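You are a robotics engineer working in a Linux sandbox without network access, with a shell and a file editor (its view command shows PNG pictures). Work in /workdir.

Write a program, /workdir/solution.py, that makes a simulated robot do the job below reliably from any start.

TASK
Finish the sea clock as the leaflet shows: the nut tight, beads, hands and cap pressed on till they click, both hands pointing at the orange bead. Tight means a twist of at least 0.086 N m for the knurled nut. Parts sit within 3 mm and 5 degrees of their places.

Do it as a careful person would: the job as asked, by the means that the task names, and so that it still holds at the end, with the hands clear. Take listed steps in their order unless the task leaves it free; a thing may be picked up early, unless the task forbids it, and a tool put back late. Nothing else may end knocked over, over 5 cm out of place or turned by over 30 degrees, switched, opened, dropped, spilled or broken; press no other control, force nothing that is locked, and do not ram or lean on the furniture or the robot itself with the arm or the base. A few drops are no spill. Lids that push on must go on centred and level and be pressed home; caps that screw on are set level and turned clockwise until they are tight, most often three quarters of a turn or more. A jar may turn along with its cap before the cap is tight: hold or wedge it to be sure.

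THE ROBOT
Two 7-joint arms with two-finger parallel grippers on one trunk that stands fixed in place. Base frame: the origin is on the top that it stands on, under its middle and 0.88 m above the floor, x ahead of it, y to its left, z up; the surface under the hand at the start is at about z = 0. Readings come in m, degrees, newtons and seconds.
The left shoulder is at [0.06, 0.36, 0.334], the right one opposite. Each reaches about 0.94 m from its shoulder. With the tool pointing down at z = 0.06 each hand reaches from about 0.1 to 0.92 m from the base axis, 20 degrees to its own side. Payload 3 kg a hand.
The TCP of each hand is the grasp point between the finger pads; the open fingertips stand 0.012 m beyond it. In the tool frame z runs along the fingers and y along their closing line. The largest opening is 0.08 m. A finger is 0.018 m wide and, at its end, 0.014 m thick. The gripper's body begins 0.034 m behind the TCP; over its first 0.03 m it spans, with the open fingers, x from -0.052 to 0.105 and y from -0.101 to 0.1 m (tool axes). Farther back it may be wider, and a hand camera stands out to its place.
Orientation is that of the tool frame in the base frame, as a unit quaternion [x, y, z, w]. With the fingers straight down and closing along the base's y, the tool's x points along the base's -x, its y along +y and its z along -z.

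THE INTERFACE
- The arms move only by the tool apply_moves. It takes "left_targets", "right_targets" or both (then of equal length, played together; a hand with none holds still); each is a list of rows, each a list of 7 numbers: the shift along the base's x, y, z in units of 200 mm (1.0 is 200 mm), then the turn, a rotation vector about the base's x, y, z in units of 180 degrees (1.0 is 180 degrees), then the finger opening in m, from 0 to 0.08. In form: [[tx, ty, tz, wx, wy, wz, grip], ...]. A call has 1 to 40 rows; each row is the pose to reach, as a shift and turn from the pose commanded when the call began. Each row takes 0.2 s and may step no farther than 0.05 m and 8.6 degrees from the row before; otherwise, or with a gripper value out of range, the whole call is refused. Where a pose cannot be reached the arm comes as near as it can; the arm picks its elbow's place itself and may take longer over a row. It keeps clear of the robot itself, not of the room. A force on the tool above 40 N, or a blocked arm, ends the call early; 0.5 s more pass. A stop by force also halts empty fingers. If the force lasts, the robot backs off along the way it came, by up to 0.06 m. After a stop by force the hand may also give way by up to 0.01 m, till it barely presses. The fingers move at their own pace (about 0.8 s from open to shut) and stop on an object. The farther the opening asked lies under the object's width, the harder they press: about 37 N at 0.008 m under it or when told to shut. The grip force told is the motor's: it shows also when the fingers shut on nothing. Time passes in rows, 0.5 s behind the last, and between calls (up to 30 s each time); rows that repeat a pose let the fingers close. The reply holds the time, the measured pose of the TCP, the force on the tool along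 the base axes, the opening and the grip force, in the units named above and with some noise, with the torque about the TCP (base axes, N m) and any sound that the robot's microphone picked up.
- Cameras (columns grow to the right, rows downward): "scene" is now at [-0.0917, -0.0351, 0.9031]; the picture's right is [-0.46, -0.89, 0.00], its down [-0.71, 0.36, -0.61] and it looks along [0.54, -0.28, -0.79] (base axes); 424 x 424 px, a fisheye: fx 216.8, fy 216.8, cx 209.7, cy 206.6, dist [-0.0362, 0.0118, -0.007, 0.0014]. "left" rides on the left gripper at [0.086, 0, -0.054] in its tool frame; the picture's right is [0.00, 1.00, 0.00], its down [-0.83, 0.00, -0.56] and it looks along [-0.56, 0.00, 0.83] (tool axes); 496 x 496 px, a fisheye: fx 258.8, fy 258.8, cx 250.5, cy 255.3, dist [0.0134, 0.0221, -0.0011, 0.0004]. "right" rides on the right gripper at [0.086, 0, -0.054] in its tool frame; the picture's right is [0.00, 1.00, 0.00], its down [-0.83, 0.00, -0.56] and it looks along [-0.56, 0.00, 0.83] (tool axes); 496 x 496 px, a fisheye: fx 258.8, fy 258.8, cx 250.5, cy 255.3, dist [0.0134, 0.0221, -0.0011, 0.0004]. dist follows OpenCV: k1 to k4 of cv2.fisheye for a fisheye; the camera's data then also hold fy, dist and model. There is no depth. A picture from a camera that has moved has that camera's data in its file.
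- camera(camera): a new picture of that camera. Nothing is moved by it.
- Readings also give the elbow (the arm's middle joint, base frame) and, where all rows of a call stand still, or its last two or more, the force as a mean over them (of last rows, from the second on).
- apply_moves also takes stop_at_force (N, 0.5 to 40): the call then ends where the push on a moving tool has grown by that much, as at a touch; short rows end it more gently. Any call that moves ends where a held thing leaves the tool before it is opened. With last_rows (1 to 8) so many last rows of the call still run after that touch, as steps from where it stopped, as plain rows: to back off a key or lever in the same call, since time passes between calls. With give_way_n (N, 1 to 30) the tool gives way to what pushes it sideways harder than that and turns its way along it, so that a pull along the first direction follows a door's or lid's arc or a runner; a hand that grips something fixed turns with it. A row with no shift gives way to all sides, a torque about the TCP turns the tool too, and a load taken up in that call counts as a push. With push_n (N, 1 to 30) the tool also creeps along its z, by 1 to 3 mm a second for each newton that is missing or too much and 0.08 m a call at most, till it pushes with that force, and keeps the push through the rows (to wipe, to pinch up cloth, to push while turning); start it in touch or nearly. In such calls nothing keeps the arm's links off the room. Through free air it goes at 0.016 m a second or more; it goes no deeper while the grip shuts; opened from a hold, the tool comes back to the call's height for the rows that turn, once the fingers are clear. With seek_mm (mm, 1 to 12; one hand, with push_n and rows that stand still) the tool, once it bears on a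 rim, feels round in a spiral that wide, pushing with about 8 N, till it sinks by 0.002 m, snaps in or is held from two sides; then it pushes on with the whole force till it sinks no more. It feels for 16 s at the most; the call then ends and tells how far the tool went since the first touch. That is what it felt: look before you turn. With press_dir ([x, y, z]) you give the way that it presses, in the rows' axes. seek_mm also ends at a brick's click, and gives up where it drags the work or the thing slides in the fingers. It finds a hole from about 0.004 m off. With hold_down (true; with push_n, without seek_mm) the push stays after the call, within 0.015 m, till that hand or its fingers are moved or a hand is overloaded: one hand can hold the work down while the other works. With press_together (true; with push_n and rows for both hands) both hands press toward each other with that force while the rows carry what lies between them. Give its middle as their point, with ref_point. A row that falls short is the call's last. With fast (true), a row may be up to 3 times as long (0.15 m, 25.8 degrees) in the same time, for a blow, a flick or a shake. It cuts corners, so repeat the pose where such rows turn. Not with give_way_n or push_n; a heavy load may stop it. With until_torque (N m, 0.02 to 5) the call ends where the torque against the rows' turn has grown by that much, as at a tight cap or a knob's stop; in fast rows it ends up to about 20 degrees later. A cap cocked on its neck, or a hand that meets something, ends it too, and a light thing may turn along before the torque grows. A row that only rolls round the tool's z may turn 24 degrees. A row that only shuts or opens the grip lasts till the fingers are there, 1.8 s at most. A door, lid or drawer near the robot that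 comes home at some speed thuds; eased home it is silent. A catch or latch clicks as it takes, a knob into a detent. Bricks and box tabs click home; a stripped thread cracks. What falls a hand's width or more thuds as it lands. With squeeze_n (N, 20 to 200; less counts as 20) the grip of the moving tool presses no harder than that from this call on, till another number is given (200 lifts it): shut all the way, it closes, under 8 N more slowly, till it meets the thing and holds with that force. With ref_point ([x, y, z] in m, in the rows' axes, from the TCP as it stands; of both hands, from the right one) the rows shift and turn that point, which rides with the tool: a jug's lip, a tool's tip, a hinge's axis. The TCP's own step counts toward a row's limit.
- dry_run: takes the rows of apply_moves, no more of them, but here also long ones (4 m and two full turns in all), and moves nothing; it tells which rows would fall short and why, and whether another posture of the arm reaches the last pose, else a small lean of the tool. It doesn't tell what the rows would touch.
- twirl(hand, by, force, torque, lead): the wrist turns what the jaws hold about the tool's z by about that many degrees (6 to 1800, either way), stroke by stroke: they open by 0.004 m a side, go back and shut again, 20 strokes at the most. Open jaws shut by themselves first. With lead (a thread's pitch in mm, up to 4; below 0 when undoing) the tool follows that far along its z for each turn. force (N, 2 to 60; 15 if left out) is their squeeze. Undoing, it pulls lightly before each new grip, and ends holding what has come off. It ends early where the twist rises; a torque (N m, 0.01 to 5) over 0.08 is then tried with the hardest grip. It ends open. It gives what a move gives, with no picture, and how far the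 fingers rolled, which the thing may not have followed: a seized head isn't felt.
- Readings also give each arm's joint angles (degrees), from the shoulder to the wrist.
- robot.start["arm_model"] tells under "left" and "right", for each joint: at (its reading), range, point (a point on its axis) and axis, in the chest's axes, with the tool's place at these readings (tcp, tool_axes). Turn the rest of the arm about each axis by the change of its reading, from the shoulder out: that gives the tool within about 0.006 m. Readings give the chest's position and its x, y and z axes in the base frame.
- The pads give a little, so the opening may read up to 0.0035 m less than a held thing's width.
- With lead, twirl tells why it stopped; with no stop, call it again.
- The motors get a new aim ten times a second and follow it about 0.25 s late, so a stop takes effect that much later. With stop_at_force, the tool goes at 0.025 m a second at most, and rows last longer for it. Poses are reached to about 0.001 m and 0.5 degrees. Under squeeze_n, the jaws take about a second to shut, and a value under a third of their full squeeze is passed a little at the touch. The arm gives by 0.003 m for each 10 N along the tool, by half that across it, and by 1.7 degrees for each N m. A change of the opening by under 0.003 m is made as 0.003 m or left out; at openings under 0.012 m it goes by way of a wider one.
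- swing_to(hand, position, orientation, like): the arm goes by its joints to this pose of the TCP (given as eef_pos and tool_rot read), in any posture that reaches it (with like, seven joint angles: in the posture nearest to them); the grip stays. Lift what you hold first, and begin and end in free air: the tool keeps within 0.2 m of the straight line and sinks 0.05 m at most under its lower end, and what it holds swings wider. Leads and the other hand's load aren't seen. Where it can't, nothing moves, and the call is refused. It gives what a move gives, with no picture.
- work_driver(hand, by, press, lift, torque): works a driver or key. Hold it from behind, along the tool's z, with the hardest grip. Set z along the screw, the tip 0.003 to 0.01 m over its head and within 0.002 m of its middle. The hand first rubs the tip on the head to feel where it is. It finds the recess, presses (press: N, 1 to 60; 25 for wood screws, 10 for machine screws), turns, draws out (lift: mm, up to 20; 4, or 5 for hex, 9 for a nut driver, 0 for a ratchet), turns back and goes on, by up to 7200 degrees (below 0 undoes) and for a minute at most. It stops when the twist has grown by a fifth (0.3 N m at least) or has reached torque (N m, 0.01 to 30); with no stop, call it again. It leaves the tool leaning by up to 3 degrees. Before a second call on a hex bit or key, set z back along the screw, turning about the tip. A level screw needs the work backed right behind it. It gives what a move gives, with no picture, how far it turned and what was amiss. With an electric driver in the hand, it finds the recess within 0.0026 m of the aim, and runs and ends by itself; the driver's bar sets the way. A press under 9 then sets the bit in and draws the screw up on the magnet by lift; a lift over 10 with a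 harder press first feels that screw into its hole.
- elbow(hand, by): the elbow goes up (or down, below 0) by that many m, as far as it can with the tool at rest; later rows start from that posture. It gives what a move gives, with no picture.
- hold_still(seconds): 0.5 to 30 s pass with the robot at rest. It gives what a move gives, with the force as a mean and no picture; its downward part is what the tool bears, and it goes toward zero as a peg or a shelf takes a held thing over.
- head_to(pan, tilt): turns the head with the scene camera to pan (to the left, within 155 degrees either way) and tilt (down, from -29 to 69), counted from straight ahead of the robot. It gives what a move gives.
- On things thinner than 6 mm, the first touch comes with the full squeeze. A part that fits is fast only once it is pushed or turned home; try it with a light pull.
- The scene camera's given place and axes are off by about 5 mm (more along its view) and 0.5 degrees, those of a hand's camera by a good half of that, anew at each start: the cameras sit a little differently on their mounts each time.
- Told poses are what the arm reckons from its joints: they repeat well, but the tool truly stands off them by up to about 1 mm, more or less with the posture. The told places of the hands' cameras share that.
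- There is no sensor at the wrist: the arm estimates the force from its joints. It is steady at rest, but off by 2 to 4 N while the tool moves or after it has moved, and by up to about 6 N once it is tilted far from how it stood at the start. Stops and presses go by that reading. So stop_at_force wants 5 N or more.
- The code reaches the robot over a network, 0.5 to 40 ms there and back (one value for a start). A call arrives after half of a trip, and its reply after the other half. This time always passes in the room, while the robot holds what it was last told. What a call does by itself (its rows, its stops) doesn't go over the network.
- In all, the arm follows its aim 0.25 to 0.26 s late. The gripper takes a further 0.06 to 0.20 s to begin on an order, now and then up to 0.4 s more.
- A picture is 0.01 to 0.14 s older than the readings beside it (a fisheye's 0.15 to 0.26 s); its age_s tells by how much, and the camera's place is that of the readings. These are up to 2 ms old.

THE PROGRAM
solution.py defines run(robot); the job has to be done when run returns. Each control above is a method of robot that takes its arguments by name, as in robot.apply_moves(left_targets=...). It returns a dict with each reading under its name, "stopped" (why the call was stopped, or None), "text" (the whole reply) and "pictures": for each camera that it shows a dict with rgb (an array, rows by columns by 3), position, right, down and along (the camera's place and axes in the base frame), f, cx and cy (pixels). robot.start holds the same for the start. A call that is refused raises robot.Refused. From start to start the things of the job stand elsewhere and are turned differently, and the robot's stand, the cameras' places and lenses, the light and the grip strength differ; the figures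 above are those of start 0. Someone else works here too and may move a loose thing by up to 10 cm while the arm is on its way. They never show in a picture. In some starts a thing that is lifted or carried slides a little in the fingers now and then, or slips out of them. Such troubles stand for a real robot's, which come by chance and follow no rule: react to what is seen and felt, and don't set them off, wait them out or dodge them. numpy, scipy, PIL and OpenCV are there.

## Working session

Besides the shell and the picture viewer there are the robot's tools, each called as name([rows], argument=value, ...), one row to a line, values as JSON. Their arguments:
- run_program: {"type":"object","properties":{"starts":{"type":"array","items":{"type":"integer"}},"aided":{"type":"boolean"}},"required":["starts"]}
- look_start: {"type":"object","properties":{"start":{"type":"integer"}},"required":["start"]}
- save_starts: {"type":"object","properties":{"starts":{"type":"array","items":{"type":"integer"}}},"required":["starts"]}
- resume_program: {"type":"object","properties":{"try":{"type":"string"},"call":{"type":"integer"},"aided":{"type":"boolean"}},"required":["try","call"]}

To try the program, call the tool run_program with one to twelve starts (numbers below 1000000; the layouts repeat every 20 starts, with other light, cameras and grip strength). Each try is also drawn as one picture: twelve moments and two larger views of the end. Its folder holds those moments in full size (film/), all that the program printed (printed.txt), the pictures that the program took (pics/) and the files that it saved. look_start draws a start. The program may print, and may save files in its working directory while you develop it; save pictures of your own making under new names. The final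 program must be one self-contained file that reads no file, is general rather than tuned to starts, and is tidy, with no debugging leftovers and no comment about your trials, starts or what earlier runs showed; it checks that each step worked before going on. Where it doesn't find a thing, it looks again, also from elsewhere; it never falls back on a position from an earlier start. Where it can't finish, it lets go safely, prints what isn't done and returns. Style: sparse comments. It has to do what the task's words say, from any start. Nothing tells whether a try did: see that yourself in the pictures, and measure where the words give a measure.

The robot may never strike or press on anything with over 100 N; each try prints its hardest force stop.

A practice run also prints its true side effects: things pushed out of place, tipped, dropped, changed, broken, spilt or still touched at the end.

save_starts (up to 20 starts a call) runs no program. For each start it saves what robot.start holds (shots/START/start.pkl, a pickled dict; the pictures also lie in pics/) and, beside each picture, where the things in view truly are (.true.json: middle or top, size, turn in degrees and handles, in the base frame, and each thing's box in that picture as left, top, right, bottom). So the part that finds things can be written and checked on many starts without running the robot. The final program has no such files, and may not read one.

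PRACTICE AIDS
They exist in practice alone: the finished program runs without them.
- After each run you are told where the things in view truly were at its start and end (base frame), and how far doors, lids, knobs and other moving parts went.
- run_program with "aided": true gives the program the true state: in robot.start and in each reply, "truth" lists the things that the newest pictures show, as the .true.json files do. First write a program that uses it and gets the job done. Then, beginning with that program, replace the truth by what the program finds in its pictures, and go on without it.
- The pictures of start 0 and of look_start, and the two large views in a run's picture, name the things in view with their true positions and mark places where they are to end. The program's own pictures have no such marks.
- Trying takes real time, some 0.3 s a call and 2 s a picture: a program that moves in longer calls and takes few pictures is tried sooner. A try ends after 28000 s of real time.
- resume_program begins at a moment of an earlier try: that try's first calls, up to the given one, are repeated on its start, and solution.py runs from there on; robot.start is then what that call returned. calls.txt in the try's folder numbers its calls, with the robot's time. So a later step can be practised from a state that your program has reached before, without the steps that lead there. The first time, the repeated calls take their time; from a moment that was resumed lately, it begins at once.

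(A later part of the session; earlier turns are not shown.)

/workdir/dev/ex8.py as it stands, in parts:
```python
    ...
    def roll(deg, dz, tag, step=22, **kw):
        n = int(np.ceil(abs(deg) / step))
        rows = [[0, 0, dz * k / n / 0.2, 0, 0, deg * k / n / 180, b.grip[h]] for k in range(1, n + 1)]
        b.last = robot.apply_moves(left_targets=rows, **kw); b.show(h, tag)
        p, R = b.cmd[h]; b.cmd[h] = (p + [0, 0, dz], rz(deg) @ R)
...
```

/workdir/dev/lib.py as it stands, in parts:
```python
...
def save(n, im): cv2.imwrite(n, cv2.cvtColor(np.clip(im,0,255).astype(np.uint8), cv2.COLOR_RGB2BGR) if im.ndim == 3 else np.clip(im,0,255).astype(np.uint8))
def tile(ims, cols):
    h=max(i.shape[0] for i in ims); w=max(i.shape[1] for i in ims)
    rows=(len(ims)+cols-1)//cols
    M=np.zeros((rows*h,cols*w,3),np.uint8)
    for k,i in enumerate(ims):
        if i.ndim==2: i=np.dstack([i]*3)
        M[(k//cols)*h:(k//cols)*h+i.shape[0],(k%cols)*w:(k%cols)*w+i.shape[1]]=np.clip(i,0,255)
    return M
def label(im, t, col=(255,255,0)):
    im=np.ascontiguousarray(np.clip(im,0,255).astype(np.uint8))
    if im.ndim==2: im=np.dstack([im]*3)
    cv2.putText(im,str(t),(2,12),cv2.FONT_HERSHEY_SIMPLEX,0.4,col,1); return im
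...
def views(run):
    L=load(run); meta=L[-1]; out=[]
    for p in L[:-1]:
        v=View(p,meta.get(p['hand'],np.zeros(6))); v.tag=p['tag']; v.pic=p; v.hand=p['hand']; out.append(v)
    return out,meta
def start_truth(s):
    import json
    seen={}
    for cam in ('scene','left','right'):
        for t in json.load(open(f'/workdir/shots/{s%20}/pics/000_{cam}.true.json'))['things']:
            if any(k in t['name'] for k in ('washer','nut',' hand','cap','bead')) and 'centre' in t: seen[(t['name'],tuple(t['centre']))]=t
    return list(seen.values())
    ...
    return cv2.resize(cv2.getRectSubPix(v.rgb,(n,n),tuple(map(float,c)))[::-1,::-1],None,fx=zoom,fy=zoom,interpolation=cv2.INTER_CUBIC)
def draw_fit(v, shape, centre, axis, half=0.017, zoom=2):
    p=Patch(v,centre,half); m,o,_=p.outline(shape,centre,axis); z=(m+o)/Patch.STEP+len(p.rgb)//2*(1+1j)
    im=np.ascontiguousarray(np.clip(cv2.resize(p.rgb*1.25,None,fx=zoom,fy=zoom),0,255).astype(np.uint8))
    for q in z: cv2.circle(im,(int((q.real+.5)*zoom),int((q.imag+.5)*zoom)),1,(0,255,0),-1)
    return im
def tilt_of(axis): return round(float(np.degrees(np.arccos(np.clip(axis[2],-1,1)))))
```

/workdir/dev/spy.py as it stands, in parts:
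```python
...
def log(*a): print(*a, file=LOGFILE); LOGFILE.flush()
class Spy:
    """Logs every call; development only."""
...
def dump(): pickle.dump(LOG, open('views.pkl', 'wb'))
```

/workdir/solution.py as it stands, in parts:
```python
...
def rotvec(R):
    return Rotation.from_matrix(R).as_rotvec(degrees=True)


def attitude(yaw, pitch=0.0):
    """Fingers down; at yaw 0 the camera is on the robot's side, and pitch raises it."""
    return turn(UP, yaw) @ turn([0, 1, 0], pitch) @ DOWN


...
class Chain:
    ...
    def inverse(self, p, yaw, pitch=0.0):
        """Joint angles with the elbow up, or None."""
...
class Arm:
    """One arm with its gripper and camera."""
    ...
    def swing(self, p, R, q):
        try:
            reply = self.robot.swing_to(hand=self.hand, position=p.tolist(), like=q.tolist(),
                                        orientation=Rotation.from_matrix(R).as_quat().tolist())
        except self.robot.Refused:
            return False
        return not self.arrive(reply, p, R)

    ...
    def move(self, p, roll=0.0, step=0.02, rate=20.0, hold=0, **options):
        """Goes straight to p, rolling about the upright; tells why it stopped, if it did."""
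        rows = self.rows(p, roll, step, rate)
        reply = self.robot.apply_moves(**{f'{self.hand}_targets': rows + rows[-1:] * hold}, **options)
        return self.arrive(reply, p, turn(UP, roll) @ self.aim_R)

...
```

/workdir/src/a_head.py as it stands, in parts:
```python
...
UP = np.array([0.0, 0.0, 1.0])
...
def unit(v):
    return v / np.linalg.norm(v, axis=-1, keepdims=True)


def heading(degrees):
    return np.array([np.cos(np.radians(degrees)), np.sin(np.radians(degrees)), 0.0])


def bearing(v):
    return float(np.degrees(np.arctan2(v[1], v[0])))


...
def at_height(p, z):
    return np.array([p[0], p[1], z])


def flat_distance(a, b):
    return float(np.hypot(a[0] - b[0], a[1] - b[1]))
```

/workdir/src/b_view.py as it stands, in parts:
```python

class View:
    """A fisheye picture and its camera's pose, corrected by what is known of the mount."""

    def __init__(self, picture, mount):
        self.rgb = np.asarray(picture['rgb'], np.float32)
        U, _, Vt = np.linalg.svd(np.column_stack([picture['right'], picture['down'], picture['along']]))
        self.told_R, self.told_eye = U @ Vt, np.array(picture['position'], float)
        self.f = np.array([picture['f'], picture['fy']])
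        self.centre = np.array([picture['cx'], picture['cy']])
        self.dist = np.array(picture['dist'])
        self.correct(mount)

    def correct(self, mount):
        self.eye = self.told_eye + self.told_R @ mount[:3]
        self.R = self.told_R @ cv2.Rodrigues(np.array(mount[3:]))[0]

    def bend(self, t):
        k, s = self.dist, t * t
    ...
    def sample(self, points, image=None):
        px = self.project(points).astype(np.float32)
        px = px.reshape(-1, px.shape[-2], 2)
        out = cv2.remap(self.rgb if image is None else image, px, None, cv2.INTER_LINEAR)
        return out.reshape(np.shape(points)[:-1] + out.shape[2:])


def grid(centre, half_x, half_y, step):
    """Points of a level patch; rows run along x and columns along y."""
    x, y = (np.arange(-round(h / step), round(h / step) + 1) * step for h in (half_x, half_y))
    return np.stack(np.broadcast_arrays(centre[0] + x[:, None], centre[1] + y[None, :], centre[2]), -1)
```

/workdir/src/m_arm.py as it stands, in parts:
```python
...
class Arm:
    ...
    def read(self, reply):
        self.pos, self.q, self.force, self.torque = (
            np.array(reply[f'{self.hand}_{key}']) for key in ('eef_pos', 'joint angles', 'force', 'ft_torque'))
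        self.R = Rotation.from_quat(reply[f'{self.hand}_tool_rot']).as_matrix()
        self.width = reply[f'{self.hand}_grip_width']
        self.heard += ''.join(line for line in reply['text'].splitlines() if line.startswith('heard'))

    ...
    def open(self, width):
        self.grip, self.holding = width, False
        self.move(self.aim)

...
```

View /tmp/m.png

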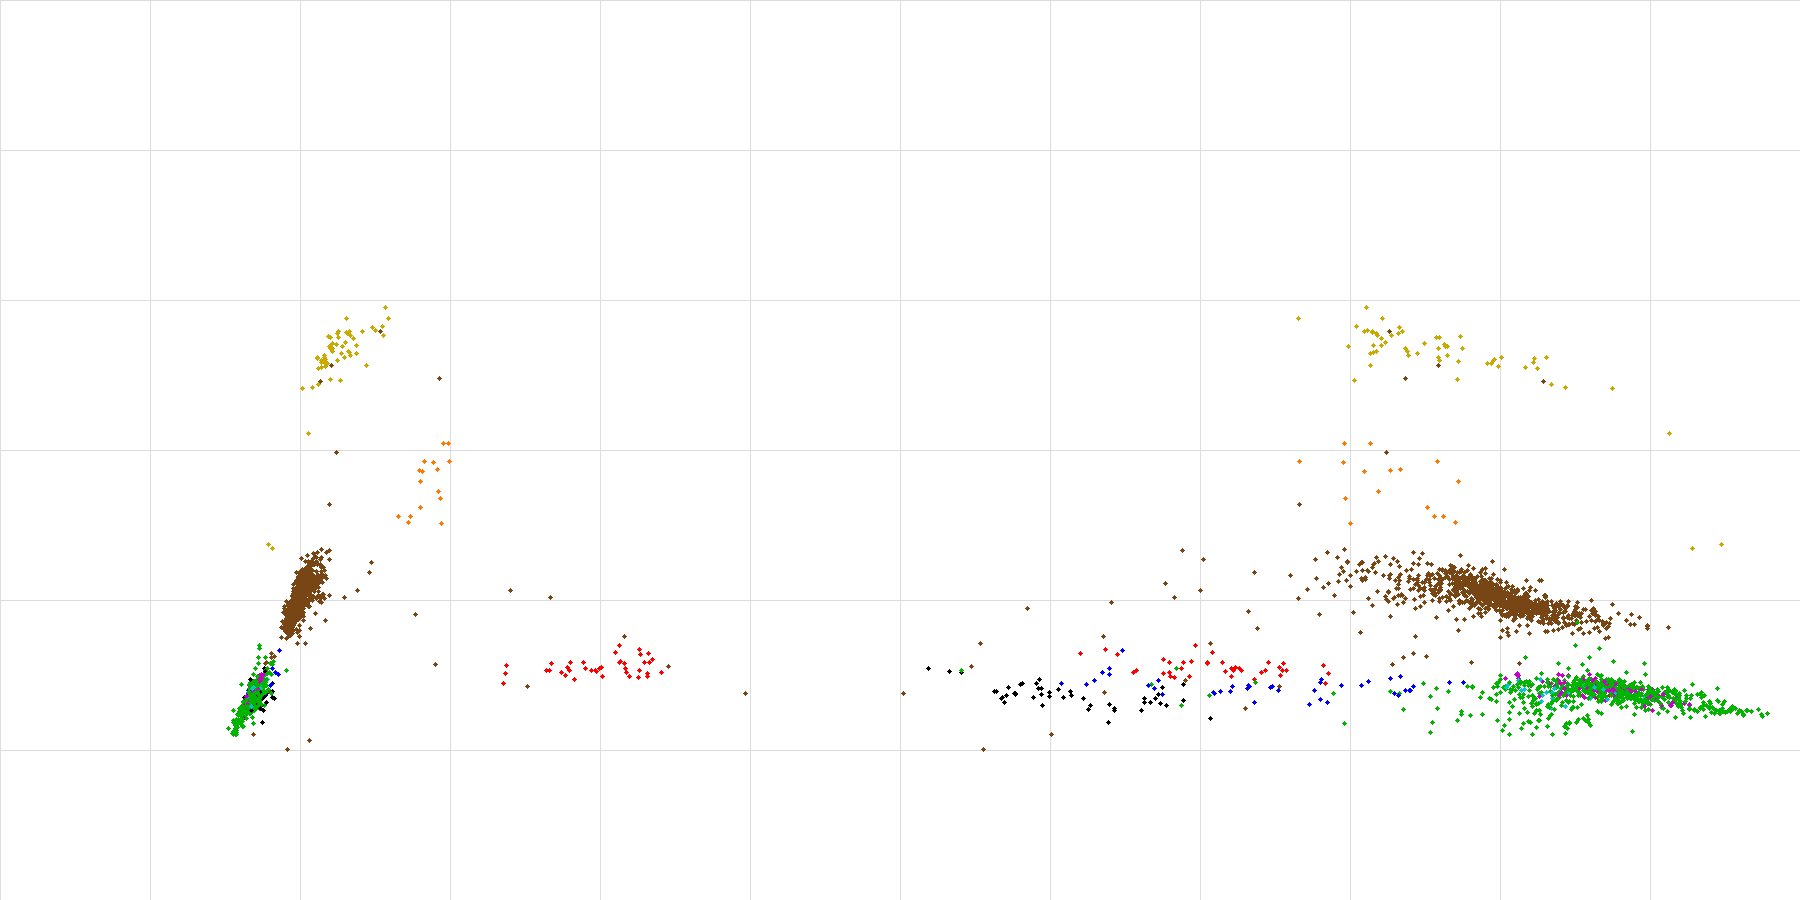

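```bash
cd /workdir && python3 - <<'E'
s=open('src/b_view.py').read()
s=s.replace('''class View:''','''def tones(rgb):
    """Red over green, green over blue and brightness, as logarithms."""
    logs = np.log(rgb + 8)
    return np.stack([logs[..., 0] - logs[..., 1], logs[..., 1] - logs[..., 2], logs[..., 1]], -1)


class View:''')
s=s.replace('''        self.correct(mount)

''','''        self.correct(mount)
        tone, self.wood = tones(self.rgb[:320:4, ::4]).reshape(-1, 3), np.array([0.18, 0.34, 4.7])
        for _ in range(2):
            wooden = (np.abs(tone - self.wood) < [0.12, 0.14, 0.9]).all(1)
            self.wood = np.median(tone[wooden], axis=0) if wooden.sum() > 200 else self.wood

''',1)
s=s.replace('''def grid(''','''def likeness(colour, tone):
    """From 0 to 1, how much a tone, taken relative to the board's wood, is of that colour."""
    tint = tone[..., 0] + 0.14 + 1j * (tone[..., 1] + 0.3)
    strength, hue = np.abs(tint), np.angle(tint, deg=True)
    if colour == 'pale':
        return ramp(strength, 0.27, 0.08) * ramp(tone[..., 2], -0.8, -0.3)
    if colour == 'black':
        return ramp(strength, 0.3, 0.12) * ramp(tone[..., 2], 0.2, -0.8)
    if colour == 'red':
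        return ramp(tint.real - 0.8 * tint.imag, 0.1, 0.55) * ramp(hue, 36, 26)
    if colour == 'orange':
        return ramp(tint.real - 0.42 * tint.imag, 0.04, 0.19) * ramp(hue, 18, 32) * ramp(strength, 0.15, 0.4)
    return ramp(strength, 0.45, 0.85) * ramp(hue, 58, 68) * ramp(hue, 110, 95)


def grid(''')
open('src/b_view.py','w').write(s)
s=open('src/a_head.py').read()
s=s.replace('''def heading(degrees)''','''def ramp(x, start, end):
    return np.clip((x - start) / (end - start), 0, 1)


def heading(degrees)''')
open('src/a_head.py','w').write(s)
E
cat > src/f_parts.py <<'E'


class Kind:
    """A sort of round part; its outline is tabled, in complex numbers, for every angle between axis and view."""

    def __init__(self, name, colour, radius, height, shoulder=0.0, blade=0.0):
        self.name, self.colour, self.radius, self.height = name, colour, radius, height
        self.domed, self.blade = shoulder > 0, blade
        arc = np.linspace(0, np.pi / 2, 6)
        self.r = np.r_[radius, radius - shoulder * (1 - np.cos(arc))]
        self.h = np.r_[-height / 2, height / 2 - shoulder * (1 - np.sin(arc))]
        rings = self.r[:, None] * np.exp(1j * np.linspace(0, 2 * np.pi, 48))
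        outlines = []
        for angle in np.radians(np.arange(0, 181, 3)):
            z = self.h[:, None] * np.sin(angle) + rings.real * np.cos(angle) + 1j * rings.imag
            z = (z / (1 + (self.h[:, None] * np.cos(angle) - rings.real * np.sin(angle)) / 0.16)).ravel()
            hull = cv2.convexHull(np.float32(np.c_[z.real, z.imag] * 1e3), returnPoints=False).ravel()
            z = z[np.r_[hull, hull[0]]]
            run = np.r_[0, np.cumsum(np.abs(np.diff(z)))]
            outlines.append(np.interp(np.linspace(0, run[-1], 48, endpoint=False), run, z))
        self.outlines = np.array(outlines)
        tangent = np.roll(self.outlines, 1, axis=1) - np.roll(self.outlines, -1, axis=1)
        self.normals = 1j * tangent / np.abs(tangent)

    def depth(self, axes):
        """How far the part's middle stands over what it lies on."""
        up = np.asarray(axes)[..., 2:]
        return (self.r * np.sqrt(np.clip(1 - up ** 2, 0, 1)) - self.h * up).max(-1)


WASHER = Kind('washer', 'black', 0.0113, 0.003)
NUT = Kind('nut', 'brass', 0.0118, 0.009)
ORANGE = Kind('orange bead', 'orange', 0.0075, 0.0124, shoulder=0.003)
WHITE = Kind('white bead', 'pale', 0.0075, 0.0124, shoulder=0.003)
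SHORT = Kind('short hand', 'black', 0.008, 0.01, blade=0.046)
LONG = Kind('long hand', 'red', 0.008, 0.01, blade=0.07)
CAP = Kind('cap', 'pale', 0.0063, 0.012, shoulder=0.0028)
KINDS = (WASHER, NUT, ORANGE, WHITE, SHORT, LONG, CAP)


class Patch:
    """What a view shows round a point, redrawn square to the line of sight."""
    STEP = 0.0003

    def __init__(self, view, kind, centre, half):
        self.kind, self.centre, self.sight = kind, centre, unit(centre - view.eye)
        right = unit(np.cross(self.sight, view.R[:, 1]))
        down = np.cross(self.sight, right)
        self.across = right + 1j * down
        flat = grid([0, 0, 0], half, half, self.STEP)
        self.rgb = view.sample(centre + flat[..., 1:2] * right + flat[..., :1] * down)
        tone = tones(cv2.GaussianBlur(self.rgb, (0, 0), 1.2)) - view.wood
        self.alike, self.light = likeness(kind.colour, tone), tone[..., 2]
        gy, gx = np.gradient(self.light - cv2.GaussianBlur(self.light, (0, 0), 6), self.STEP * 1000)
        self.edges = (gx + 1j * gy) ** 2 / (cv2.dilate(gx ** 2 + gy ** 2, np.ones((5, 5))) + 0.025 ** 2)

    def at(self, image, z):
        middle = len(image) // 2
        i, j = (np.clip(np.rint(v / self.STEP).astype(int) + middle, 0, 2 * middle) for v in (z.imag, z.real))
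        return image[i, j]

    def outline(self, centres, axes):
        row = np.rint(np.degrees(np.arccos(np.clip(axes @ self.sight, -1, 1))) / 3).astype(int)
        spin = np.exp(1j * np.angle(axes @ self.across))[..., None]
        middle = ((centres - self.centre) @ self.across)[..., None]
        return middle, self.kind.outlines[row] * spin, self.kind.normals[row] * spin

    def score(self, centres, axes):
        """How well the colours follow the part's outline, and whether its hole is where it should be."""
        middle, outline, normals = self.outline(centres, axes)
        inside, outside = (self.at(self.alike, middle + (outline + s * normals)) for s in (-0.0008, 0.0008))
        edges = (self.at(self.edges, middle + outline) * normals.conj() ** 2).real
        score = (inside - outside + 0.5 * inside * outside * edges).mean(-1)
        if self.kind.domed:
            facing, along = axes @ self.sight, (axes @ self.across)[..., None]
            end = middle - np.sign(facing)[..., None] * along * self.kind.height / 2
            flanks = self.at(self.light, end + np.exp(1j * np.angle(along)) * [0.004j, -0.004j]).min(-1)
            hole = np.clip(flanks - self.at(self.light, end)[..., 0] - 0.35, -0.1, 0.4)
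            score = score + 0.5 * hole * np.sign(facing) * ramp(np.abs(facing), 0.2, 0.45)
        return score


def tilted(tilt, azimuth):
    return np.sin(np.radians(tilt)) * heading(azimuth) + np.cos(np.radians(tilt)) * UP


ANY_WAY = np.array([UP, -UP] + [tilted(90, a) for a in range(0, 360, 15)]
                   + [tilted(t, a) for t in (25, 45, 65, 135) for a in range(0, 360, 20)])


def fit_part(kind, views, guess, grounds, reach, axes=ANY_WAY):
    """The (score, middle, axis) that best explain the views, for a part that lies on one of the ground heights."""
    start = at_height(guess, np.mean(grounds) + kind.height / 2)
    patches = [Patch(view, kind, start, reach + kind.radius + 0.006 + np.ptp(grounds) / 2) for view in views]
    places = np.concatenate([grid(at_height(guess, z), reach, reach, 0.001).reshape(-1, 3) for z in grounds])
    centres = places[:, None] + kind.depth(axes)[:, None] * UP
    coarse = sum(patch.score(centres, axes) for patch in patches).argmax(0)
    nudges = grid([0, 0, 0], 0.0012, 0.0012, 0.0003).reshape(-1, 1, 3)
    centres = centres[coarse, np.arange(len(axes))] + nudges
    scores = np.array([patch.score(centres, axes) for patch in patches]) - 2e4 * (nudges ** 2).sum(-1)
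    steady = np.abs(np.sin(2 * np.arccos(axes[:, 2]))) < 0.1
    total = scores.max(1).mean(0) - 0.04 * ~steady
    k = total.argmax()
    weights = np.exp(100 * (scores[..., k] - scores[..., k].max(1, keepdims=True)))
    return total[k], (weights / weights.sum(1, keepdims=True)).mean(0) @ centres[:, k], axes[k]
E
python3 - <<'E'
s=open('/workdir/dev/lib.py').read()
s=s.replace("p=Patch(v,centre,half); m,o,_=p.outline(shape,centre,axis)","p=Patch(v,shape,centre,half); m,o,_=p.outline(centre,axis)")
s=s.replace("def draw_fit(v, shape, centre, axis, half=0.017, zoom=2):","def draw_fit(v, shape, centre, axis, half=0.017, zoom=2, alike=False):")
s=s.replace("cv2.resize(p.rgb*1.25,","cv2.resize(np.dstack([p.alike*255]*3) if alike else p.rgb*1.25,")
s+='''KIND={'white hour bead':WHITE,'orange hour bead':ORANGE,'spindle cap':CAP,'washer':WASHER,'short hand':SHORT,'long hand':LONG,'knurled nut':NUT}
def hub(t):
    c=np.array(t['centre'])
    return c - heading(t['yaw'] + 90) * (t['size'][1] / 2 - 0.008) if 'hand' in t['name'] else c
'''
open('/workdir/dev/lib.py','w').write(s)
E
cat > /tmp/a.py <<'E'
exec(open('/workdir/dev/lib.py').read())
print((WHITE.outlines[10]*WHITE.normals[10].conj()).real.mean())
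ims=[]
for run,s in (('021',8),('022_start0',0),('022_start1',1),('022_start4',4),('022_start6',6),('022_start11',11)):
    V,meta=views(run)
    for i,v in enumerate(V):
        if not v.tag.endswith('top'): continue
        name=v.tag.rsplit(' ',1)[0]
        t=min([t for t in start_truth(s) if t['name']==name],key=lambda t:flat_distance(t['centre'],v.eye))
        c=hub(t)
        vs=[v]+[w for w in V[i+1:i+3] if w.tag==name+' side']
        g=[0.017] if name=='washer' else [0.009] if t['foot_top_z'][0]>0.008 else [0.0,0.009]
        t0=time.time(); sc,p,a=fit_part(KIND[name],vs,c+[0.002,-0.001,0],g,0.005)
        print(s,name,len(vs),'%.2f'%sc,np.round((p-c)*1000,1),'tilt',tilt_of(a),t['tilt'],'az',round(bearing(a)),t['yaw'],'%.2fs'%(time.time()-t0))
        for w in vs: ims.append(np.vstack([label(draw_fit(w,KIND[name],p,a,0.014),f'{s} {sc:.2f} t{tilt_of(a)}',(0,0,255)),draw_fit(w,KIND[name],p,a,0.014,alike=True)]))
save('/tmp/m.png',tile(ims,11))
E
python3 /tmp/a.py
```

```text
0.008499121959544371
8 washer 1 0.92 [-1.3 -0.1 -0.5] tilt 0 0 az 0 -90.0 0.08s
8 white hour bead 1 1.04 [-1.7 -0.4  0.2] tilt 0 0 az 0 155.0 0.06s
8 spindle cap 1 0.94 [ 0.2 -0.3  0. ] tilt 0 0 az 0 -61.0 0.05s
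0 washer 1 0.88 [-0.  -0.   4.1] tilt 25 0 az 100 -90.0 0.06s
0 white hour bead 1 0.81 [-0.3 -0.3  0.2] tilt 0 0 az 0 82.0 0.05s
0 orange hour bead 3 0.92 [-0.3 -1.2  0.7] tilt 45 43 az 80 3.0 0.24s
0 spindle cap 1 0.92 [ 0.3 -0.3 -0. ] tilt 0 0 az 0 -25.0 0.05s
1 white hour bead 1 0.86 [-0.9  0.8  0.2] tilt 0 0 az 0 -165.0 0.04s
1 white hour bead 1 1.01 [-1.7  0.6  0.2] tilt 0 0 az 0 66.0 0.05s
1 orange hour bead 3 0.99 [-1.2  0.4  0.2] tilt 180 180 az -180 15.0 0.21s
1 spindle cap 1 0.79 [0.3 0.2 0. ] tilt 0 0 az 0 45.0 0.04s
1 short hand 1 0.60 [0.7 0.  0. ] tilt 0 0 az 0 103.0 0.04s
4 washer 1 0.90 [ 0.3 -0.   4.1] tilt 25 0 az -60 -90.0 0.04s
4 white hour bead 1 0.93 [0.4 0.1 0.2] tilt 0 0 az 0 98.0 0.04s
4 white hour bead 1 0.98 [0.4 0.2 0.2] tilt 0 0 az 0 -167.0 0.04s
4 orange hour bead 3 0.87 [-0.  -0.5  0.2] tilt 0 0 az 0 107.0 0.19s
4 spindle cap 3 0.21 [2.  0.9 0. ] tilt 0 0 az 0 -74.0 0.19s
4 short hand 1 0.70 [ 0.6  0.8 -0. ] tilt 180 0 az -180 49.0 0.04s
6 washer 1 0.92 [ 0.2  0.4 -0.5] tilt 180 0 az -180 -90.0 0.04s
6 white hour bead 1 0.94 [-0.3  0.1  0.2] tilt 0 0 az 0 -109.0 0.04s
6 white hour bead 1 0.91 [ 0.3 -0.1  2.8] tilt 25 0 az -100 -33.0 0.04s
6 spindle cap 3 0.26 [ 0.7 -0.1  0.3] tilt 90 90 az 180 -87.0 0.21s
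11 washer 1 0.90 [-1.  -1.  -0.5] tilt 180 0 az -180 -90.0 0.04s
11 white hour bead 1 0.87 [-0.7 -1.5  0.2] tilt 0 0 az 0 37.0 0.04s
11 orange hour bead 3 0.75 [-1.7 -2.5  0.5] tilt 90 85 az 90 164.0 0.20s
11 spindle cap 1 0.89 [-0.7 -0.6  0. ] tilt 0 0 az 0 -72.0 0.05s
11 short hand 3 0.54 [  3.7   0.3 -10.1] tilt 25 35 az 160 -108.0 0.19s
```

View /tmp/m.png

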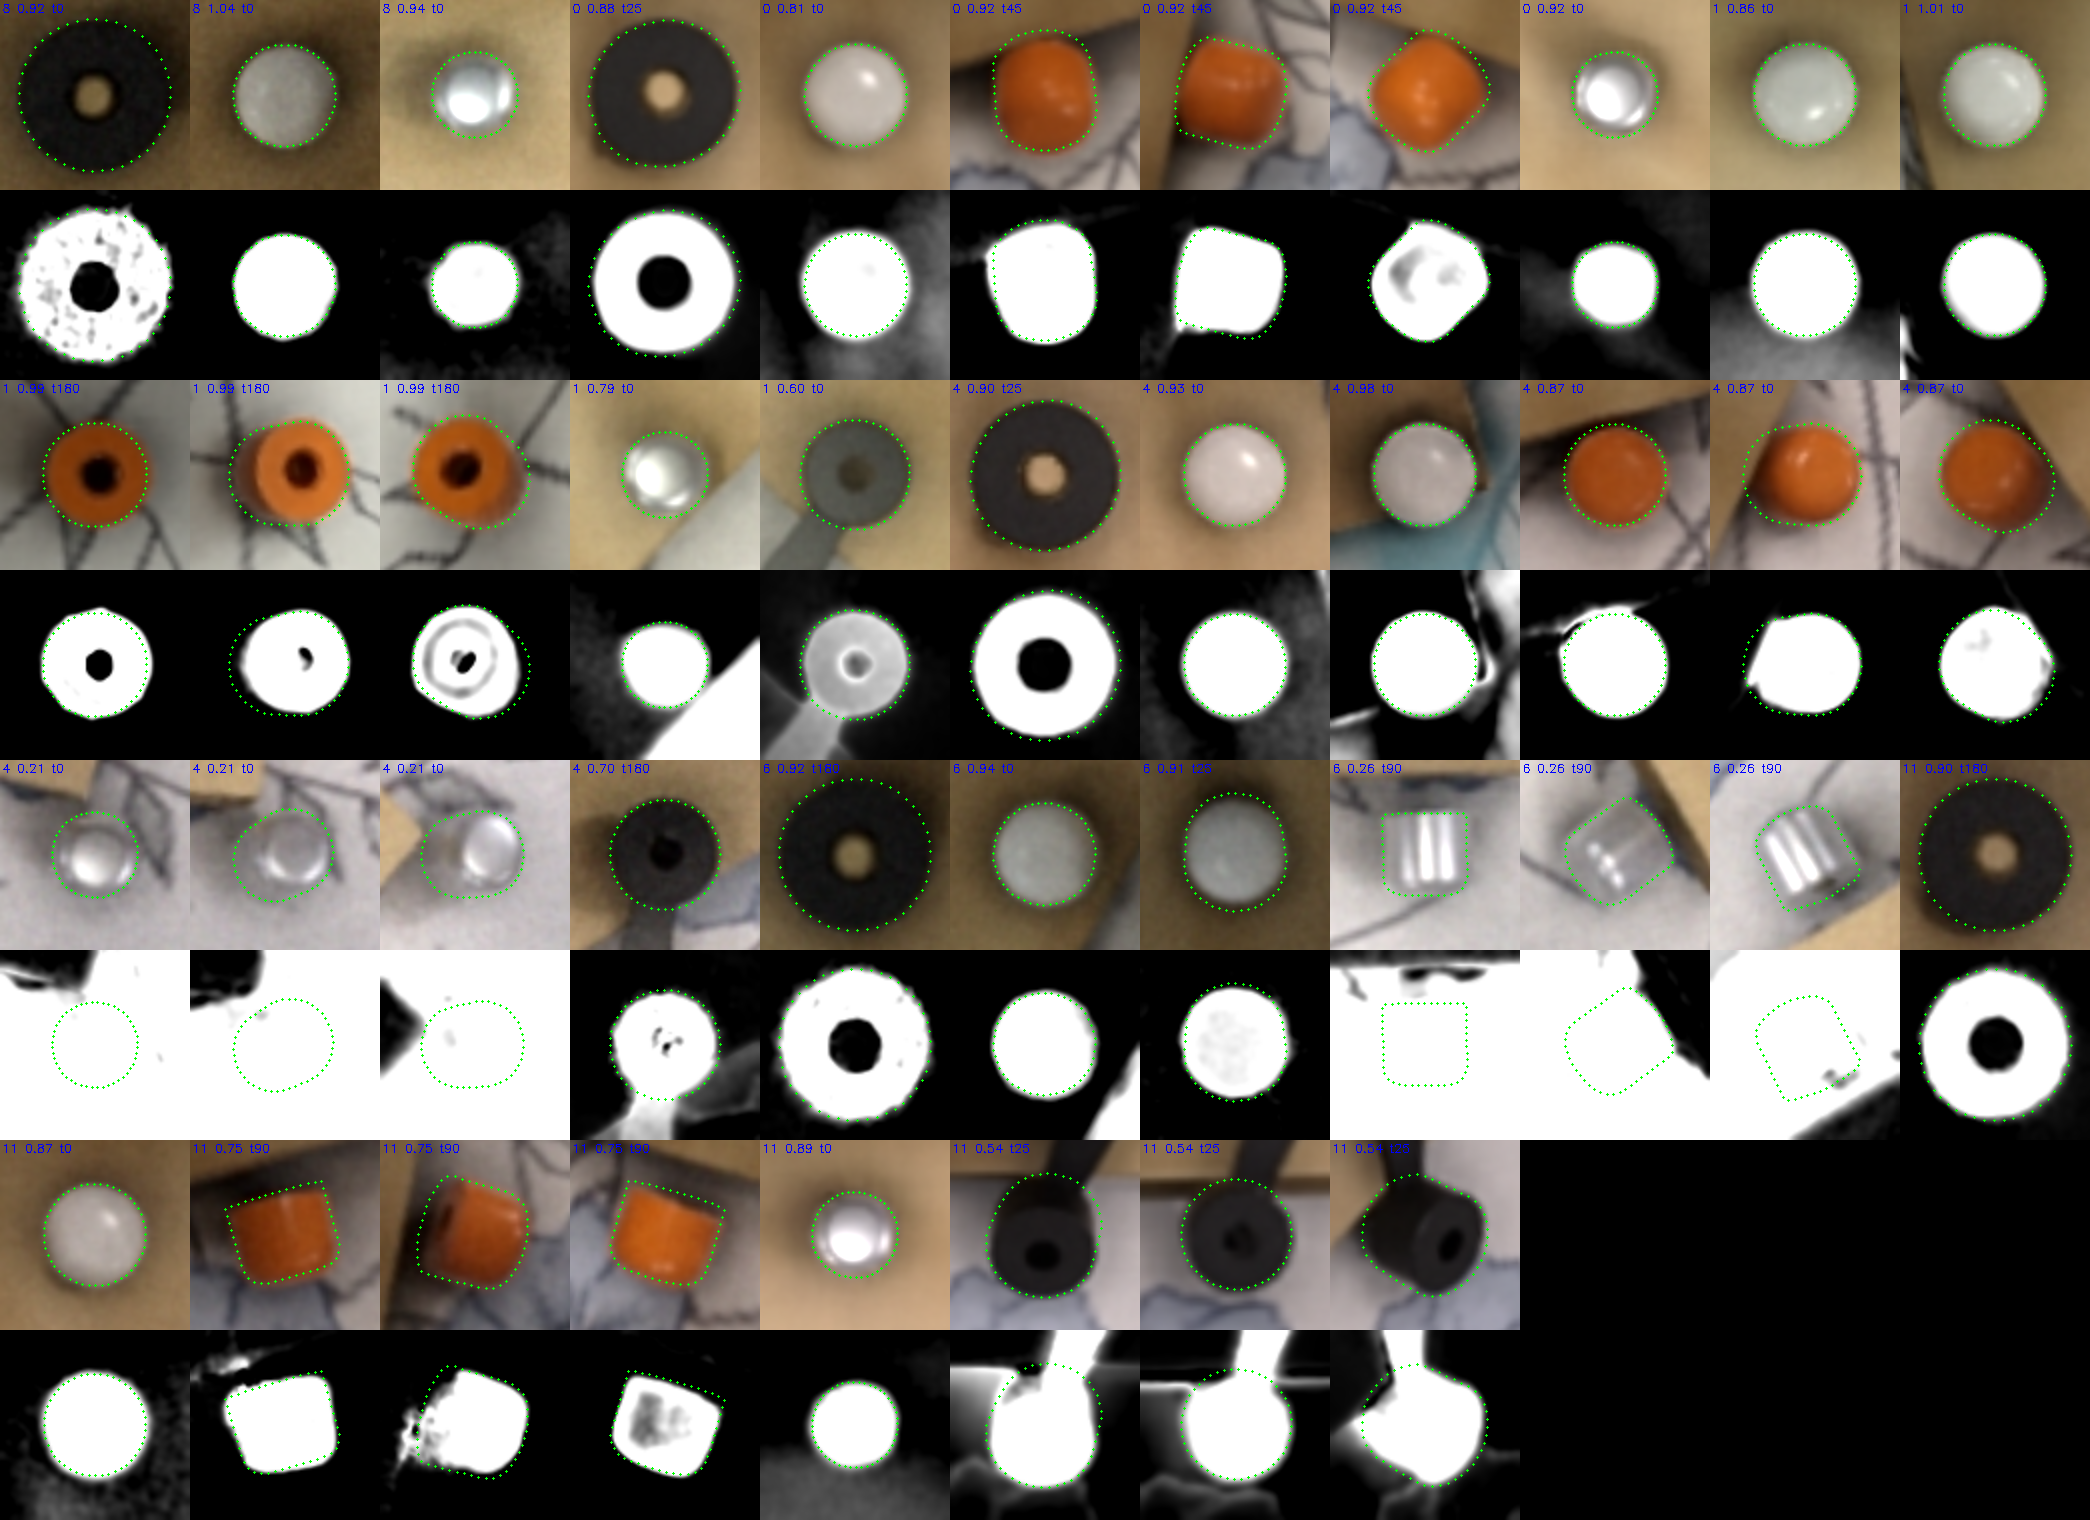

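```bash
cd /workdir && for r in 016 017 019; do echo == $r; grep -E "^(turn|down|over|up|    ?truth|NUT)" runs/${r}*/printed.txt | head -42 | cut -c1-330; done; python3 - <<'E'
exec(open('/workdir/dev/lib.py').read())
print([ (s,t['foot_top_z']) for s in range(20) for t in start_truth(s) if t['name']=='washer'])
E
```

```text
== 016
   truth [('knurled nut', [0.297, 0.125, 0.014], -90.0, 0, [0.009, 0.018])]
   truth [('knurled nut', [0.297, 0.125, 0.029], -90.0, 0, [0.025, 0.034])]
   truth [('knurled nut', [0.297, 0.125, 0.049], -90.0, 0, [0.045, 0.054])]
   truth [('knurled nut', [0.297, 0.125, 0.069], -90.0, 0, [0.064, 0.073])]
   truth [('knurled nut', [0.297, 0.125, 0.089], -90.0, 0, [0.085, 0.094])]
   truth [('knurled nut', [0.297, 0.125, 0.098], -91.0, 0, [0.093, 0.102])]
   truth [('knurled nut', [0.297, 0.126, 0.014], -93.0, 0, [0.009, 0.018])]
   truth [('knurled nut', [0.297, 0.126, 0.014], -93.0, 0, [0.009, 0.018])]
   truth [('knurled nut', [0.297, 0.126, 0.014], -93.0, 0, [0.009, 0.018])]
   truth [('knurled nut', [0.297, 0.126, 0.014], -93.0, 0, [0.009, 0.018])]
== 017
   truth [('knurled nut', [0.3, 0.118, 0.014], -80.0, 0, [0.009, 0.018])]
over r t 88.2 [0.2889, -0.0103, 0.0919] aim- [-0.1 -0.3 -0.1] [-0.   0.1 -0.1] q [  54    8    2  153   -1   19 -162] F [0.4, 0.5, 0.4] Tz 0.27 w 0.0224 
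   truth [('knurled nut', [0.289, -0.01, 0.081], 145.0, 0, [0.076, 0.085])]
down r t 93.4 [0.2891, -0.0099, 0.0596] aim- [0.1 0.1 7.6] [-0.   0.1 -0. ] q [  54   14    2  152   -2   14 -162] F [-0.4, 0.8, 1.1] Tz 0.28 w 0.0218 ["stopped in row 23 (right hand): the force on the tool changed by as much as was asked; the commanded pose now lies on the row's line, as far along as the tool got"]
   truth [('knurled nut', [0.288, -0.01, 0.048], 154.0, 0, [0.044, 0.053])]
turn r t 98.9 [0.2884, -0.01, 0.0586] aim- [-0.6  0.   2.6] [0.3 0.3 0. ] q [101  20 -37 149  40  19  24] F [-5.0, -2.1, 12.4] Tz 0.16 w 0.0218 
   truth [('knurled nut', [0.289, -0.01, 0.048], -63.0, 0, [0.043, 0.052])]
   truth [('clock face', [0.289, -0.01, 0.041], -90.0, 0, [0.009, 0.073])]
turn r t 109.5 [0.2886, -0.01, 0.0578] aim- [-0.4  0.   2.8] [ 0.  -0.1  0.1] q [103  20 -38 149  41  19  23] F [-0.5, -1.3, 10.8] Tz 0.0 w 0.0224 
   truth [('knurled nut', [0.289, -0.01, 0.047], 80.0, 0, [0.043, 0.052])]
   truth [('clock face', [0.289, -0.01, 0.041], -90.0, 0, [0.009, 0.073])]
turn r t 120.2 [0.2894, -0.0097, 0.0572] aim- [0.4 0.3 3. ] [0.1 0.1 0. ] q [104  21 -39 149  43  19  22] F [-2.9, -1.8, 10.2] Tz 0.17 w 0.0231 
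   truth [('knurled nut', [0.289, -0.01, 0.047], -137.0, 0, [0.042, 0.051])]
   truth [('clock face', [0.289, -0.01, 0.041], -90.0, 0, [0.009, 0.073])]
turn r t 131.0 [0.2897, -0.0097, 0.0566] aim- [0.7 0.3 3. ] [0.3 0.1 0. ] q [105  22 -40 149  44  20  20] F [0.0, -1.7, 10.6] Tz 0.17 w 0.0231 
   truth [('knurled nut', [0.289, -0.01, 0.046], 8.0, 0, [0.042, 0.051])]
   truth [('clock face', [0.289, -0.01, 0.041], -90.0, 0, [0.009, 0.073])]
turn r t 143.4 [0.2888, -0.0095, 0.0561] aim- [-0.2  0.5  3.1] [ 0.2 -0.1  0. ] q [106  22 -40 149  45  20  20] F [-2.9, -0.5, 11.2] Tz 0.11 w 0.0218 
   truth [('knurled nut', [0.289, -0.01, 0.045], 160.0, 0, [0.041, 0.05])]
   truth [('clock face', [0.289, -0.01, 0.041], -90.0, 0, [0.009, 0.073])]
turn r t 154.9 [0.2893, -0.0096, 0.0555] aim- [0.3 0.4 3. ] [-0.1 -0.1  0.2] q [107  22 -41 148  46  20  19] F [0.6, -0.8, 11.2] Tz 0.12 w 0.0218 
   truth [('knurled nut', [0.289, -0.01, 0.045], -61.0, 0, [0.04, 0.049])]
   truth [('clock face', [0.289, -0.01, 0.041], -90.0, 0, [0.009, 0.073])]
turn r t 165.6 [0.2894, -0.0097, 0.0548] aim- [0.4 0.3 2.9] [ 0.2 -0.   0. ] q [107  23 -41 148  47  20  19] F [-1.6, -2.2, 11.9] Tz 0.02 w 0.0228 
   truth [('knurled nut', [0.289, -0.01, 0.044], 81.0, 0, [0.04, 0.049])]
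   truth [('clock face', [0.289, -0.01, 0.041], -90.0, 0, [0.009, 0.073])]
turn r t 176.4 [0.2896, -0.0095, 0.0543] aim- [0.6 0.5 3.1] [ 0.3 -0.1  0.2] q [108  23 -42 148  48  21  18] F [1.2, 1.3, 9.8] Tz 0.04 w 0.0231 
   truth [('knurled nut', [0.289, -0.01, 0.044], -135.0, 0, [0.039, 0.048])]
   truth [('clock face', [0.289, -0.01, 0.041], -90.0, 0, [0.009, 0.073])]
turn r t 187.6 [0.2892, -0.0096, 0.0538] aim- [0.2 0.4 3.1] [ 0.  -0.  -0.1] q [109  24 -43 148  49  21  18] F [-3.0, -0.6, 11.8] Tz 0.16 w 0.0231 
   truth [('knurled nut', [0.289, -0.01, 0.043], 9.0, 0, [0.039, 0.048])]
   truth [('clock face', [0.289, -0.01, 0.041], -90.0, 0, [0.009, 0.073])]
turn r t 199.8 [0.2882, -0.0095, 0.0531] aim- [-0.8  0.5  2.9] [ 0.2 -0.1  0.4] q [110  24 -43 148  50  21  16] F [-3.9, -2.9, 11.7] Tz 0.06 w 0.0218 
   truth [('knurled nut', [0.289, -0.01, 0.042], 161.0, 0, [0.038, 0.047])]
   truth [('clock face', [0.289, -0.01, 0.041], -90.0, 0, [0.009, 0.073])]
turn r t 211.9 [0.2901, -0.0092, 0.0532] aim- [1.1 0.8 3.7] [0.4 0.1 0.2] q [109  24 -43 148  50  21  16] F [-1.5, 0.5, 12.9] Tz 0.23 w 0.0231 
   truth [('knurled nut', [0.289, -0.01, 0.042], 147.0, 0, [0.038, 0.047])]
   truth [('clock face', [0.289, -0.01, 0.041], -90.0, 0, [0.009, 0.073])]
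turn r t 220.2 [0.2894, -0.0093, 0.0532] aim- [0.4 0.7 3.6] [   0.6    0.2 -153. ] q [  65   16   -6  152    7   13 -160] F [1.0, 1.7, 0.2] Tz 0.06 w 0.0218 ['stopped in row 3 (right hand): the torque grew by the amount asked; the commanded pose is now the measured one']
   truth [('knurled nut', [0.288, -0.01, 0.042], 146.0, 0, [0.038, 0.047])]
   truth [('clock face', [0.288, -0.01, 0.041], -91.0, 0, [0.009, 0.073])]
up r t 224.4 [0.2895, -0.0099, 0.1196] aim- [ 0.5  0.1 -0.4] [-0.  -0.  -0.2] q [  63    3   -6  153    0   23 -163] F [-1.1, 1.1, 0.4] Tz 0.17 w 0.032 
== 019
   truth [('washer', [0.348, 0.131, 0.019], -90.0, 0, [0.017, 0.02])]
over r t 42.5 [0.2372, 0.0026, 0.0918] aim- [-0.  -0.3 -0.2] [ 0.1 -0.1 -0.1] q [ 61   7   3 155  -1  18  65] F [0.0, 0.1, -0.1] Tz 0.13 w 0.022 
down r t 47.2 [0.2373, 0.0026, 0.0509] aim- [ 0.1 -0.3 -0.1] [ 0.1 -0.1 -0.1] q [ 61  15   2 154  -3  11  66] F [0.8, 0.1, -0.9] Tz 0.25 w 0.022 
   truth [('washer', [0.237, 0.003, 0.037], -90.0, 0, [0.035, 0.038])]
   truth [('clock face', [0.237, 0.002, 0.041], -97.0, 0, [0.009, 0.073])]
   truth [('knurled nut', [0.307, 0.134, 0.014], 170.0, 0, [0.009, 0.018])]
over r t 67.7 [0.2367, 0.0031, 0.0921] aim- [-0.5  0.2  0.1] [ 0.  -0.1 -0.2] q [  62    6    2  155   -1   18 -155] F [-1.0, -0.4, -2.6] Tz 0.16 w 0.0229 
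   truth [('knurled nut', [0.237, 0.003, 0.081], 30.0, 0, [0.077, 0.086])]
down r t 73.0 [0.2368, 0.0028, 0.0596] aim- [-0.4 -0.1  7.6] [ 0.  -0.1 -0.2] q [  62   13    2  154   -2   12 -154] F [-0.8, -0.5, -1.2] Tz 0.24 w 0.0229 ["stopped in row 23 (right hand): the force on the tool changed by as much as was asked; the commanded pose now lies on the row's line, as far along as the tool got"]
   truth [('knurled nut', [0.237, 0.003, 0.048], 28.0, 0, [0.044, 0.053])]
turn r t 78.4 [0.2364, 0.0032, 0.0585] aim- [-0.8  0.3  2.5] [-0.   0.1  0.4] q [109  18 -37 152  40  17  31] F [-6.5, -3.0, 9.3] Tz 0.11 w 0.0217 
turn r t 89.4 [0.2371, 0.003, 0.0571] aim- [-0.1  0.1  2.2] [0.1 0.  0.5] q [111  19 -38 152  42  18  29] F [-4.8, -3.1, 6.5] Tz 0.01 w 0.022 
turn r t 103.6 [0.2376, 0.0033, 0.0558] aim- [0.4 0.4 2.3] [ 0.1 -0.2  0.5] q [111  19 -38 151  43  17  28] F [-1.2, -2.9, 8.2] Tz 0.11 w 0.022 
turn r t 114.9 [0.2383, 0.0028, 0.0546] aim- [ 1.1 -0.1  2.4] [ 0.2 -0.3  0.4] q [112  20 -39 151  45  18  27] F [0.9, -1.0, 5.1] Tz 0.21 w 0.022 
turn r t 127.7 [0.2385, 0.0033, 0.0536] aim- [1.3 0.4 2.6] [ 0.2 -0.2  0.1] q [113  21 -40 151  47  18  26] F [1.4, -2.2, 8.3] Tz 0.07 w 0.022 
turn r t 141.4 [0.2383, 0.0036, 0.0523] aim- [1.1 0.7 2.3] [ 0.1 -0.2  0.2] q [114  22 -41 150  48  19  25] F [1.0, 0.0, 4.5] Tz 0.23 w 0.022 
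turn r t 154.1 [0.2391, 0.0032, 0.051] aim- [1.9 0.3 2.3] [ 0.2 -0.1  0.1] q [115  22 -41 150  50  19  24] F [2.8, 0.6, 4.5] Tz 0.13 w 0.022 
turn r t 165.8 [0.2383, 0.0043, 0.0504] aim- [1.1 1.4 3. ] [ 0.2 -0.2 71.2] q [ 99  18 -28 152  35  15 -37] F [-3.2, 0.1, -1.1] Tz 0.18 w 0.022 ['stopped in row 14 (right hand): the torque grew by the amount asked; the commanded pose is now the measured one']
turn r t 178.7 [0.2369, 0.0031, 0.0494] aim- [-0.3  0.2  2.6] [-0.  -0.3  0. ] q [115  22 -41 150  50  18  24] F [-2.5, -1.3, 9.5] Tz 0.15 w 0.022 
   truth [('knurled nut', [0.237, 0.003, 0.043], -108.0, 0, [0.039, 0.048])]
   truth [('clock face', [0.237, 0.003, 0.041], -97.0, 0, [0.009, 0.073])]
turn r t 189.8 [0.2375, 0.0025, 0.0477] aim- [ 0.3 -0.4  1.9] [ 0.2 -0.4 18.6] q [112  22 -38 151  49  17   6] F [0.0, 0.6, -2.1] Tz 0.26 w 0.0223 ['stopped in row 18 (right hand): the torque grew by the amount asked; the commanded pose is now the measured one']
   truth [('knurled nut', [0.238, 0.003, 0.042], 45.0, 0, [0.038, 0.047])]
   truth [('clock face', [0.238, 0.003, 0.041], -97.0, 0, [0.009, 0.073])]
up r t 195.5 [0.2369, 0.003, 0.12] aim- [-0.3  0.1  0. ] [-0.1 -0.1 -0.1] q [  69    1   -5  155    0   24 -156] F [-0.3, -0.2, -3.4] Tz 0.17 w 0.0322 
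NUT DONE
   truth [('orange hour bead', [0.349, 0.251, 0.015], -90.0, 0, [0.009, 0.021])]
over r t 218.7 [0.3034, -0.0052, 0.0589] aim- [ 0.  -0.6 -0.1] [0. 0. 0.] q [ 56  16  -1 150   0  15  25] F [-1.3, 0.4, -2.0] Tz 0.3 w 0.0139 
    truth [0.303, -0.005, 0.05] yaw -90.0 tilt 0 [0.044, 0.056]
    truth [0.303, -0.005, 0.041] yaw -90.0 tilt 0 [0.035, 0.047]
    truth [0.303, -0.005, 0.041] yaw -90.0 tilt 0 [0.035, 0.047]
   truth [('white hour bead', [0.334, 0.207, 0.015], 72.0, 0, [0.009, 0.021]), ('white hour bead', [0.229, 0.24, 0.015], -166.0, 0, [0.009, 0.021]), ('white hour bead', [0.196, 0.164, 0.015], 159.0, 0, [0.009, 0.021])]
over r t 242.9 [0.2293, -0.0616, 0.0589] aim- [-0.  -0.1 -0.1] [ 0.   0.  -0.1] q [ 58   8   2 165  -2   7  32] F [-2.4, 0.0, -1.9] Tz 0.26 w 0.0139 
    truth [0.23, -0.061, 0.05] yaw 72.0 tilt 0 [0.044, 0.056]
    truth [0.23, -0.063, 0.041] yaw 71.0 tilt 0 [0.035, 0.047]
    truth [0.23, -0.063, 0.041] yaw 71.0 tilt 0 [0.035, 0.047]
   truth [('white hour bead', [0.23, -0.063, 0.041], 71.0, 0, [0.035, 0.047]), ('white hour bead', [0.229, 0.24, 0.015], -166.0, 0, [0.009, 0.021]), ('white hour bead', [0.196, 0.164, 0.015], 159.0, 0, [0.009, 0.021])]
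over r t 269.0 [0.1719, 0.0121, 0.0586] aim- [ 0.6 -0.2 -0.4] [-0.   0.1  0. ] q [ 68  12   4 157  -4  11  46] F [-1.7, 0.0, -1.9] Tz 0.16 w 0.0139 
    truth [0.171, 0.012, 0.05] yaw -166.0 tilt 0 [0.044, 0.056]
    truth [0.172, 0.01, 0.041] yaw -168.0 tilt 0 [0.035, 0.047]
    truth [0.172, 0.01, 0.041] yaw -168.0 tilt 0 [0.035, 0.047]
   truth [('white hour bead', [0.23, -0.063, 0.041], 71.0, 0, [0.035, 0.047]), ('white hour bead', [0.172, 0.01, 0.041], -168.0, 0, [0.035, 0.047]), ('white hour bead', [0.196, 0.164, 0.015], 159.0, 0, [0.009, 0.021])]
[(0, [0.017, 0.02]), (1, [0.017, 0.02]), (2, [0.017, 0.02]), (3, [0.017, 0.02]), (4, [0.017, 0.02]), (5, [0.017, 0.02]), (6, [0.017, 0.02]), (7, [0.017, 0.02]), (8, [0.017, 0.02]), (9, [0.017, 0.02]), (10, [0.017, 0.02]), (11, [0.017, 0.02]), (12, [0.017, 0.02]), (13, [0.017, 0.02]), (14, [0.017, 0.02]), (15, [0.017, 0.02]), (16, [0.017, 0.02]), (17, [0.017, 0.02]), (18, [0.017, 0.02]), (19, [0.017, 0.02])]
```

```bash
cd /workdir && cat > dev/ex18.py <<'E'
def probe(A, p, yaw, pitch=0.0):
    R = attitude(yaw, pitch)
    row = np.r_[(np.array(p) - A.aim) / 0.2, rotvec(R @ A.aim_R.T) / 180, A.grip].tolist()
    t = A.robot.robot.dry_run(**{A.hand + '_targets': [row]})['text']
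    return 'Y' if 'every row' in t else 'y' if 'another posture' in t else '.'
def run(robot):
    robot = Spy(robot)
    L, R = Arm(robot, 'left'), Arm(robot, 'right')
    for A in (L, R):
        A.move(A.aim + [-0.03, 0, 0.06]); A.move(np.array([0.3, A.aim[1], A.aim[2] + 0.04]), step=0.03)
        A.open(0.026)
    out = {}
    for A, B, at, yaw0, pitch0 in ((R, L, (0.3, -0.28, 0.12), 20, 30), (L, R, (0.29, -0.18, 0.12), -60, 0)):
        B.swing(B.rest.p, attitude(0), B.chain.inverse(*B.rest))
        p = np.array([0.3, 0.1 * np.sign(A.chain.shoulder[1]), 0.3]); A.swing(p, attitude(0, 25), A.chain.inverse(p, 0, 25))
        p = np.array(at); A.swing(p, attitude(yaw0, pitch0), A.chain.inverse(p, yaw0, pitch0))
        for target in ((0.177, -0.304, 0.017), (0.19, -0.307, 0.052), (0.236, -0.292, 0.025)):
            for pitch in (-18, 0, 15, 30, 45, 60):
                line = ''
                for yaw in range(-180, 180, 20):
                    out[A.hand, target, yaw, pitch] = r = probe(A, target, yaw, pitch); line += r
                log(A.hand, target, '%4d' % pitch, line)
        p = np.array([0.3, 0.1 * np.sign(A.chain.shoulder[1]), 0.3]); A.swing(p, attitude(0, 25), A.chain.inverse(p, 0, 25))
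    pickle.dump(out, open('probe.pkl', 'wb'))
E
cat src/[a-y]_*.py dev/spy.py dev/ex18.py > solution.py
```

```text
(no output)
```

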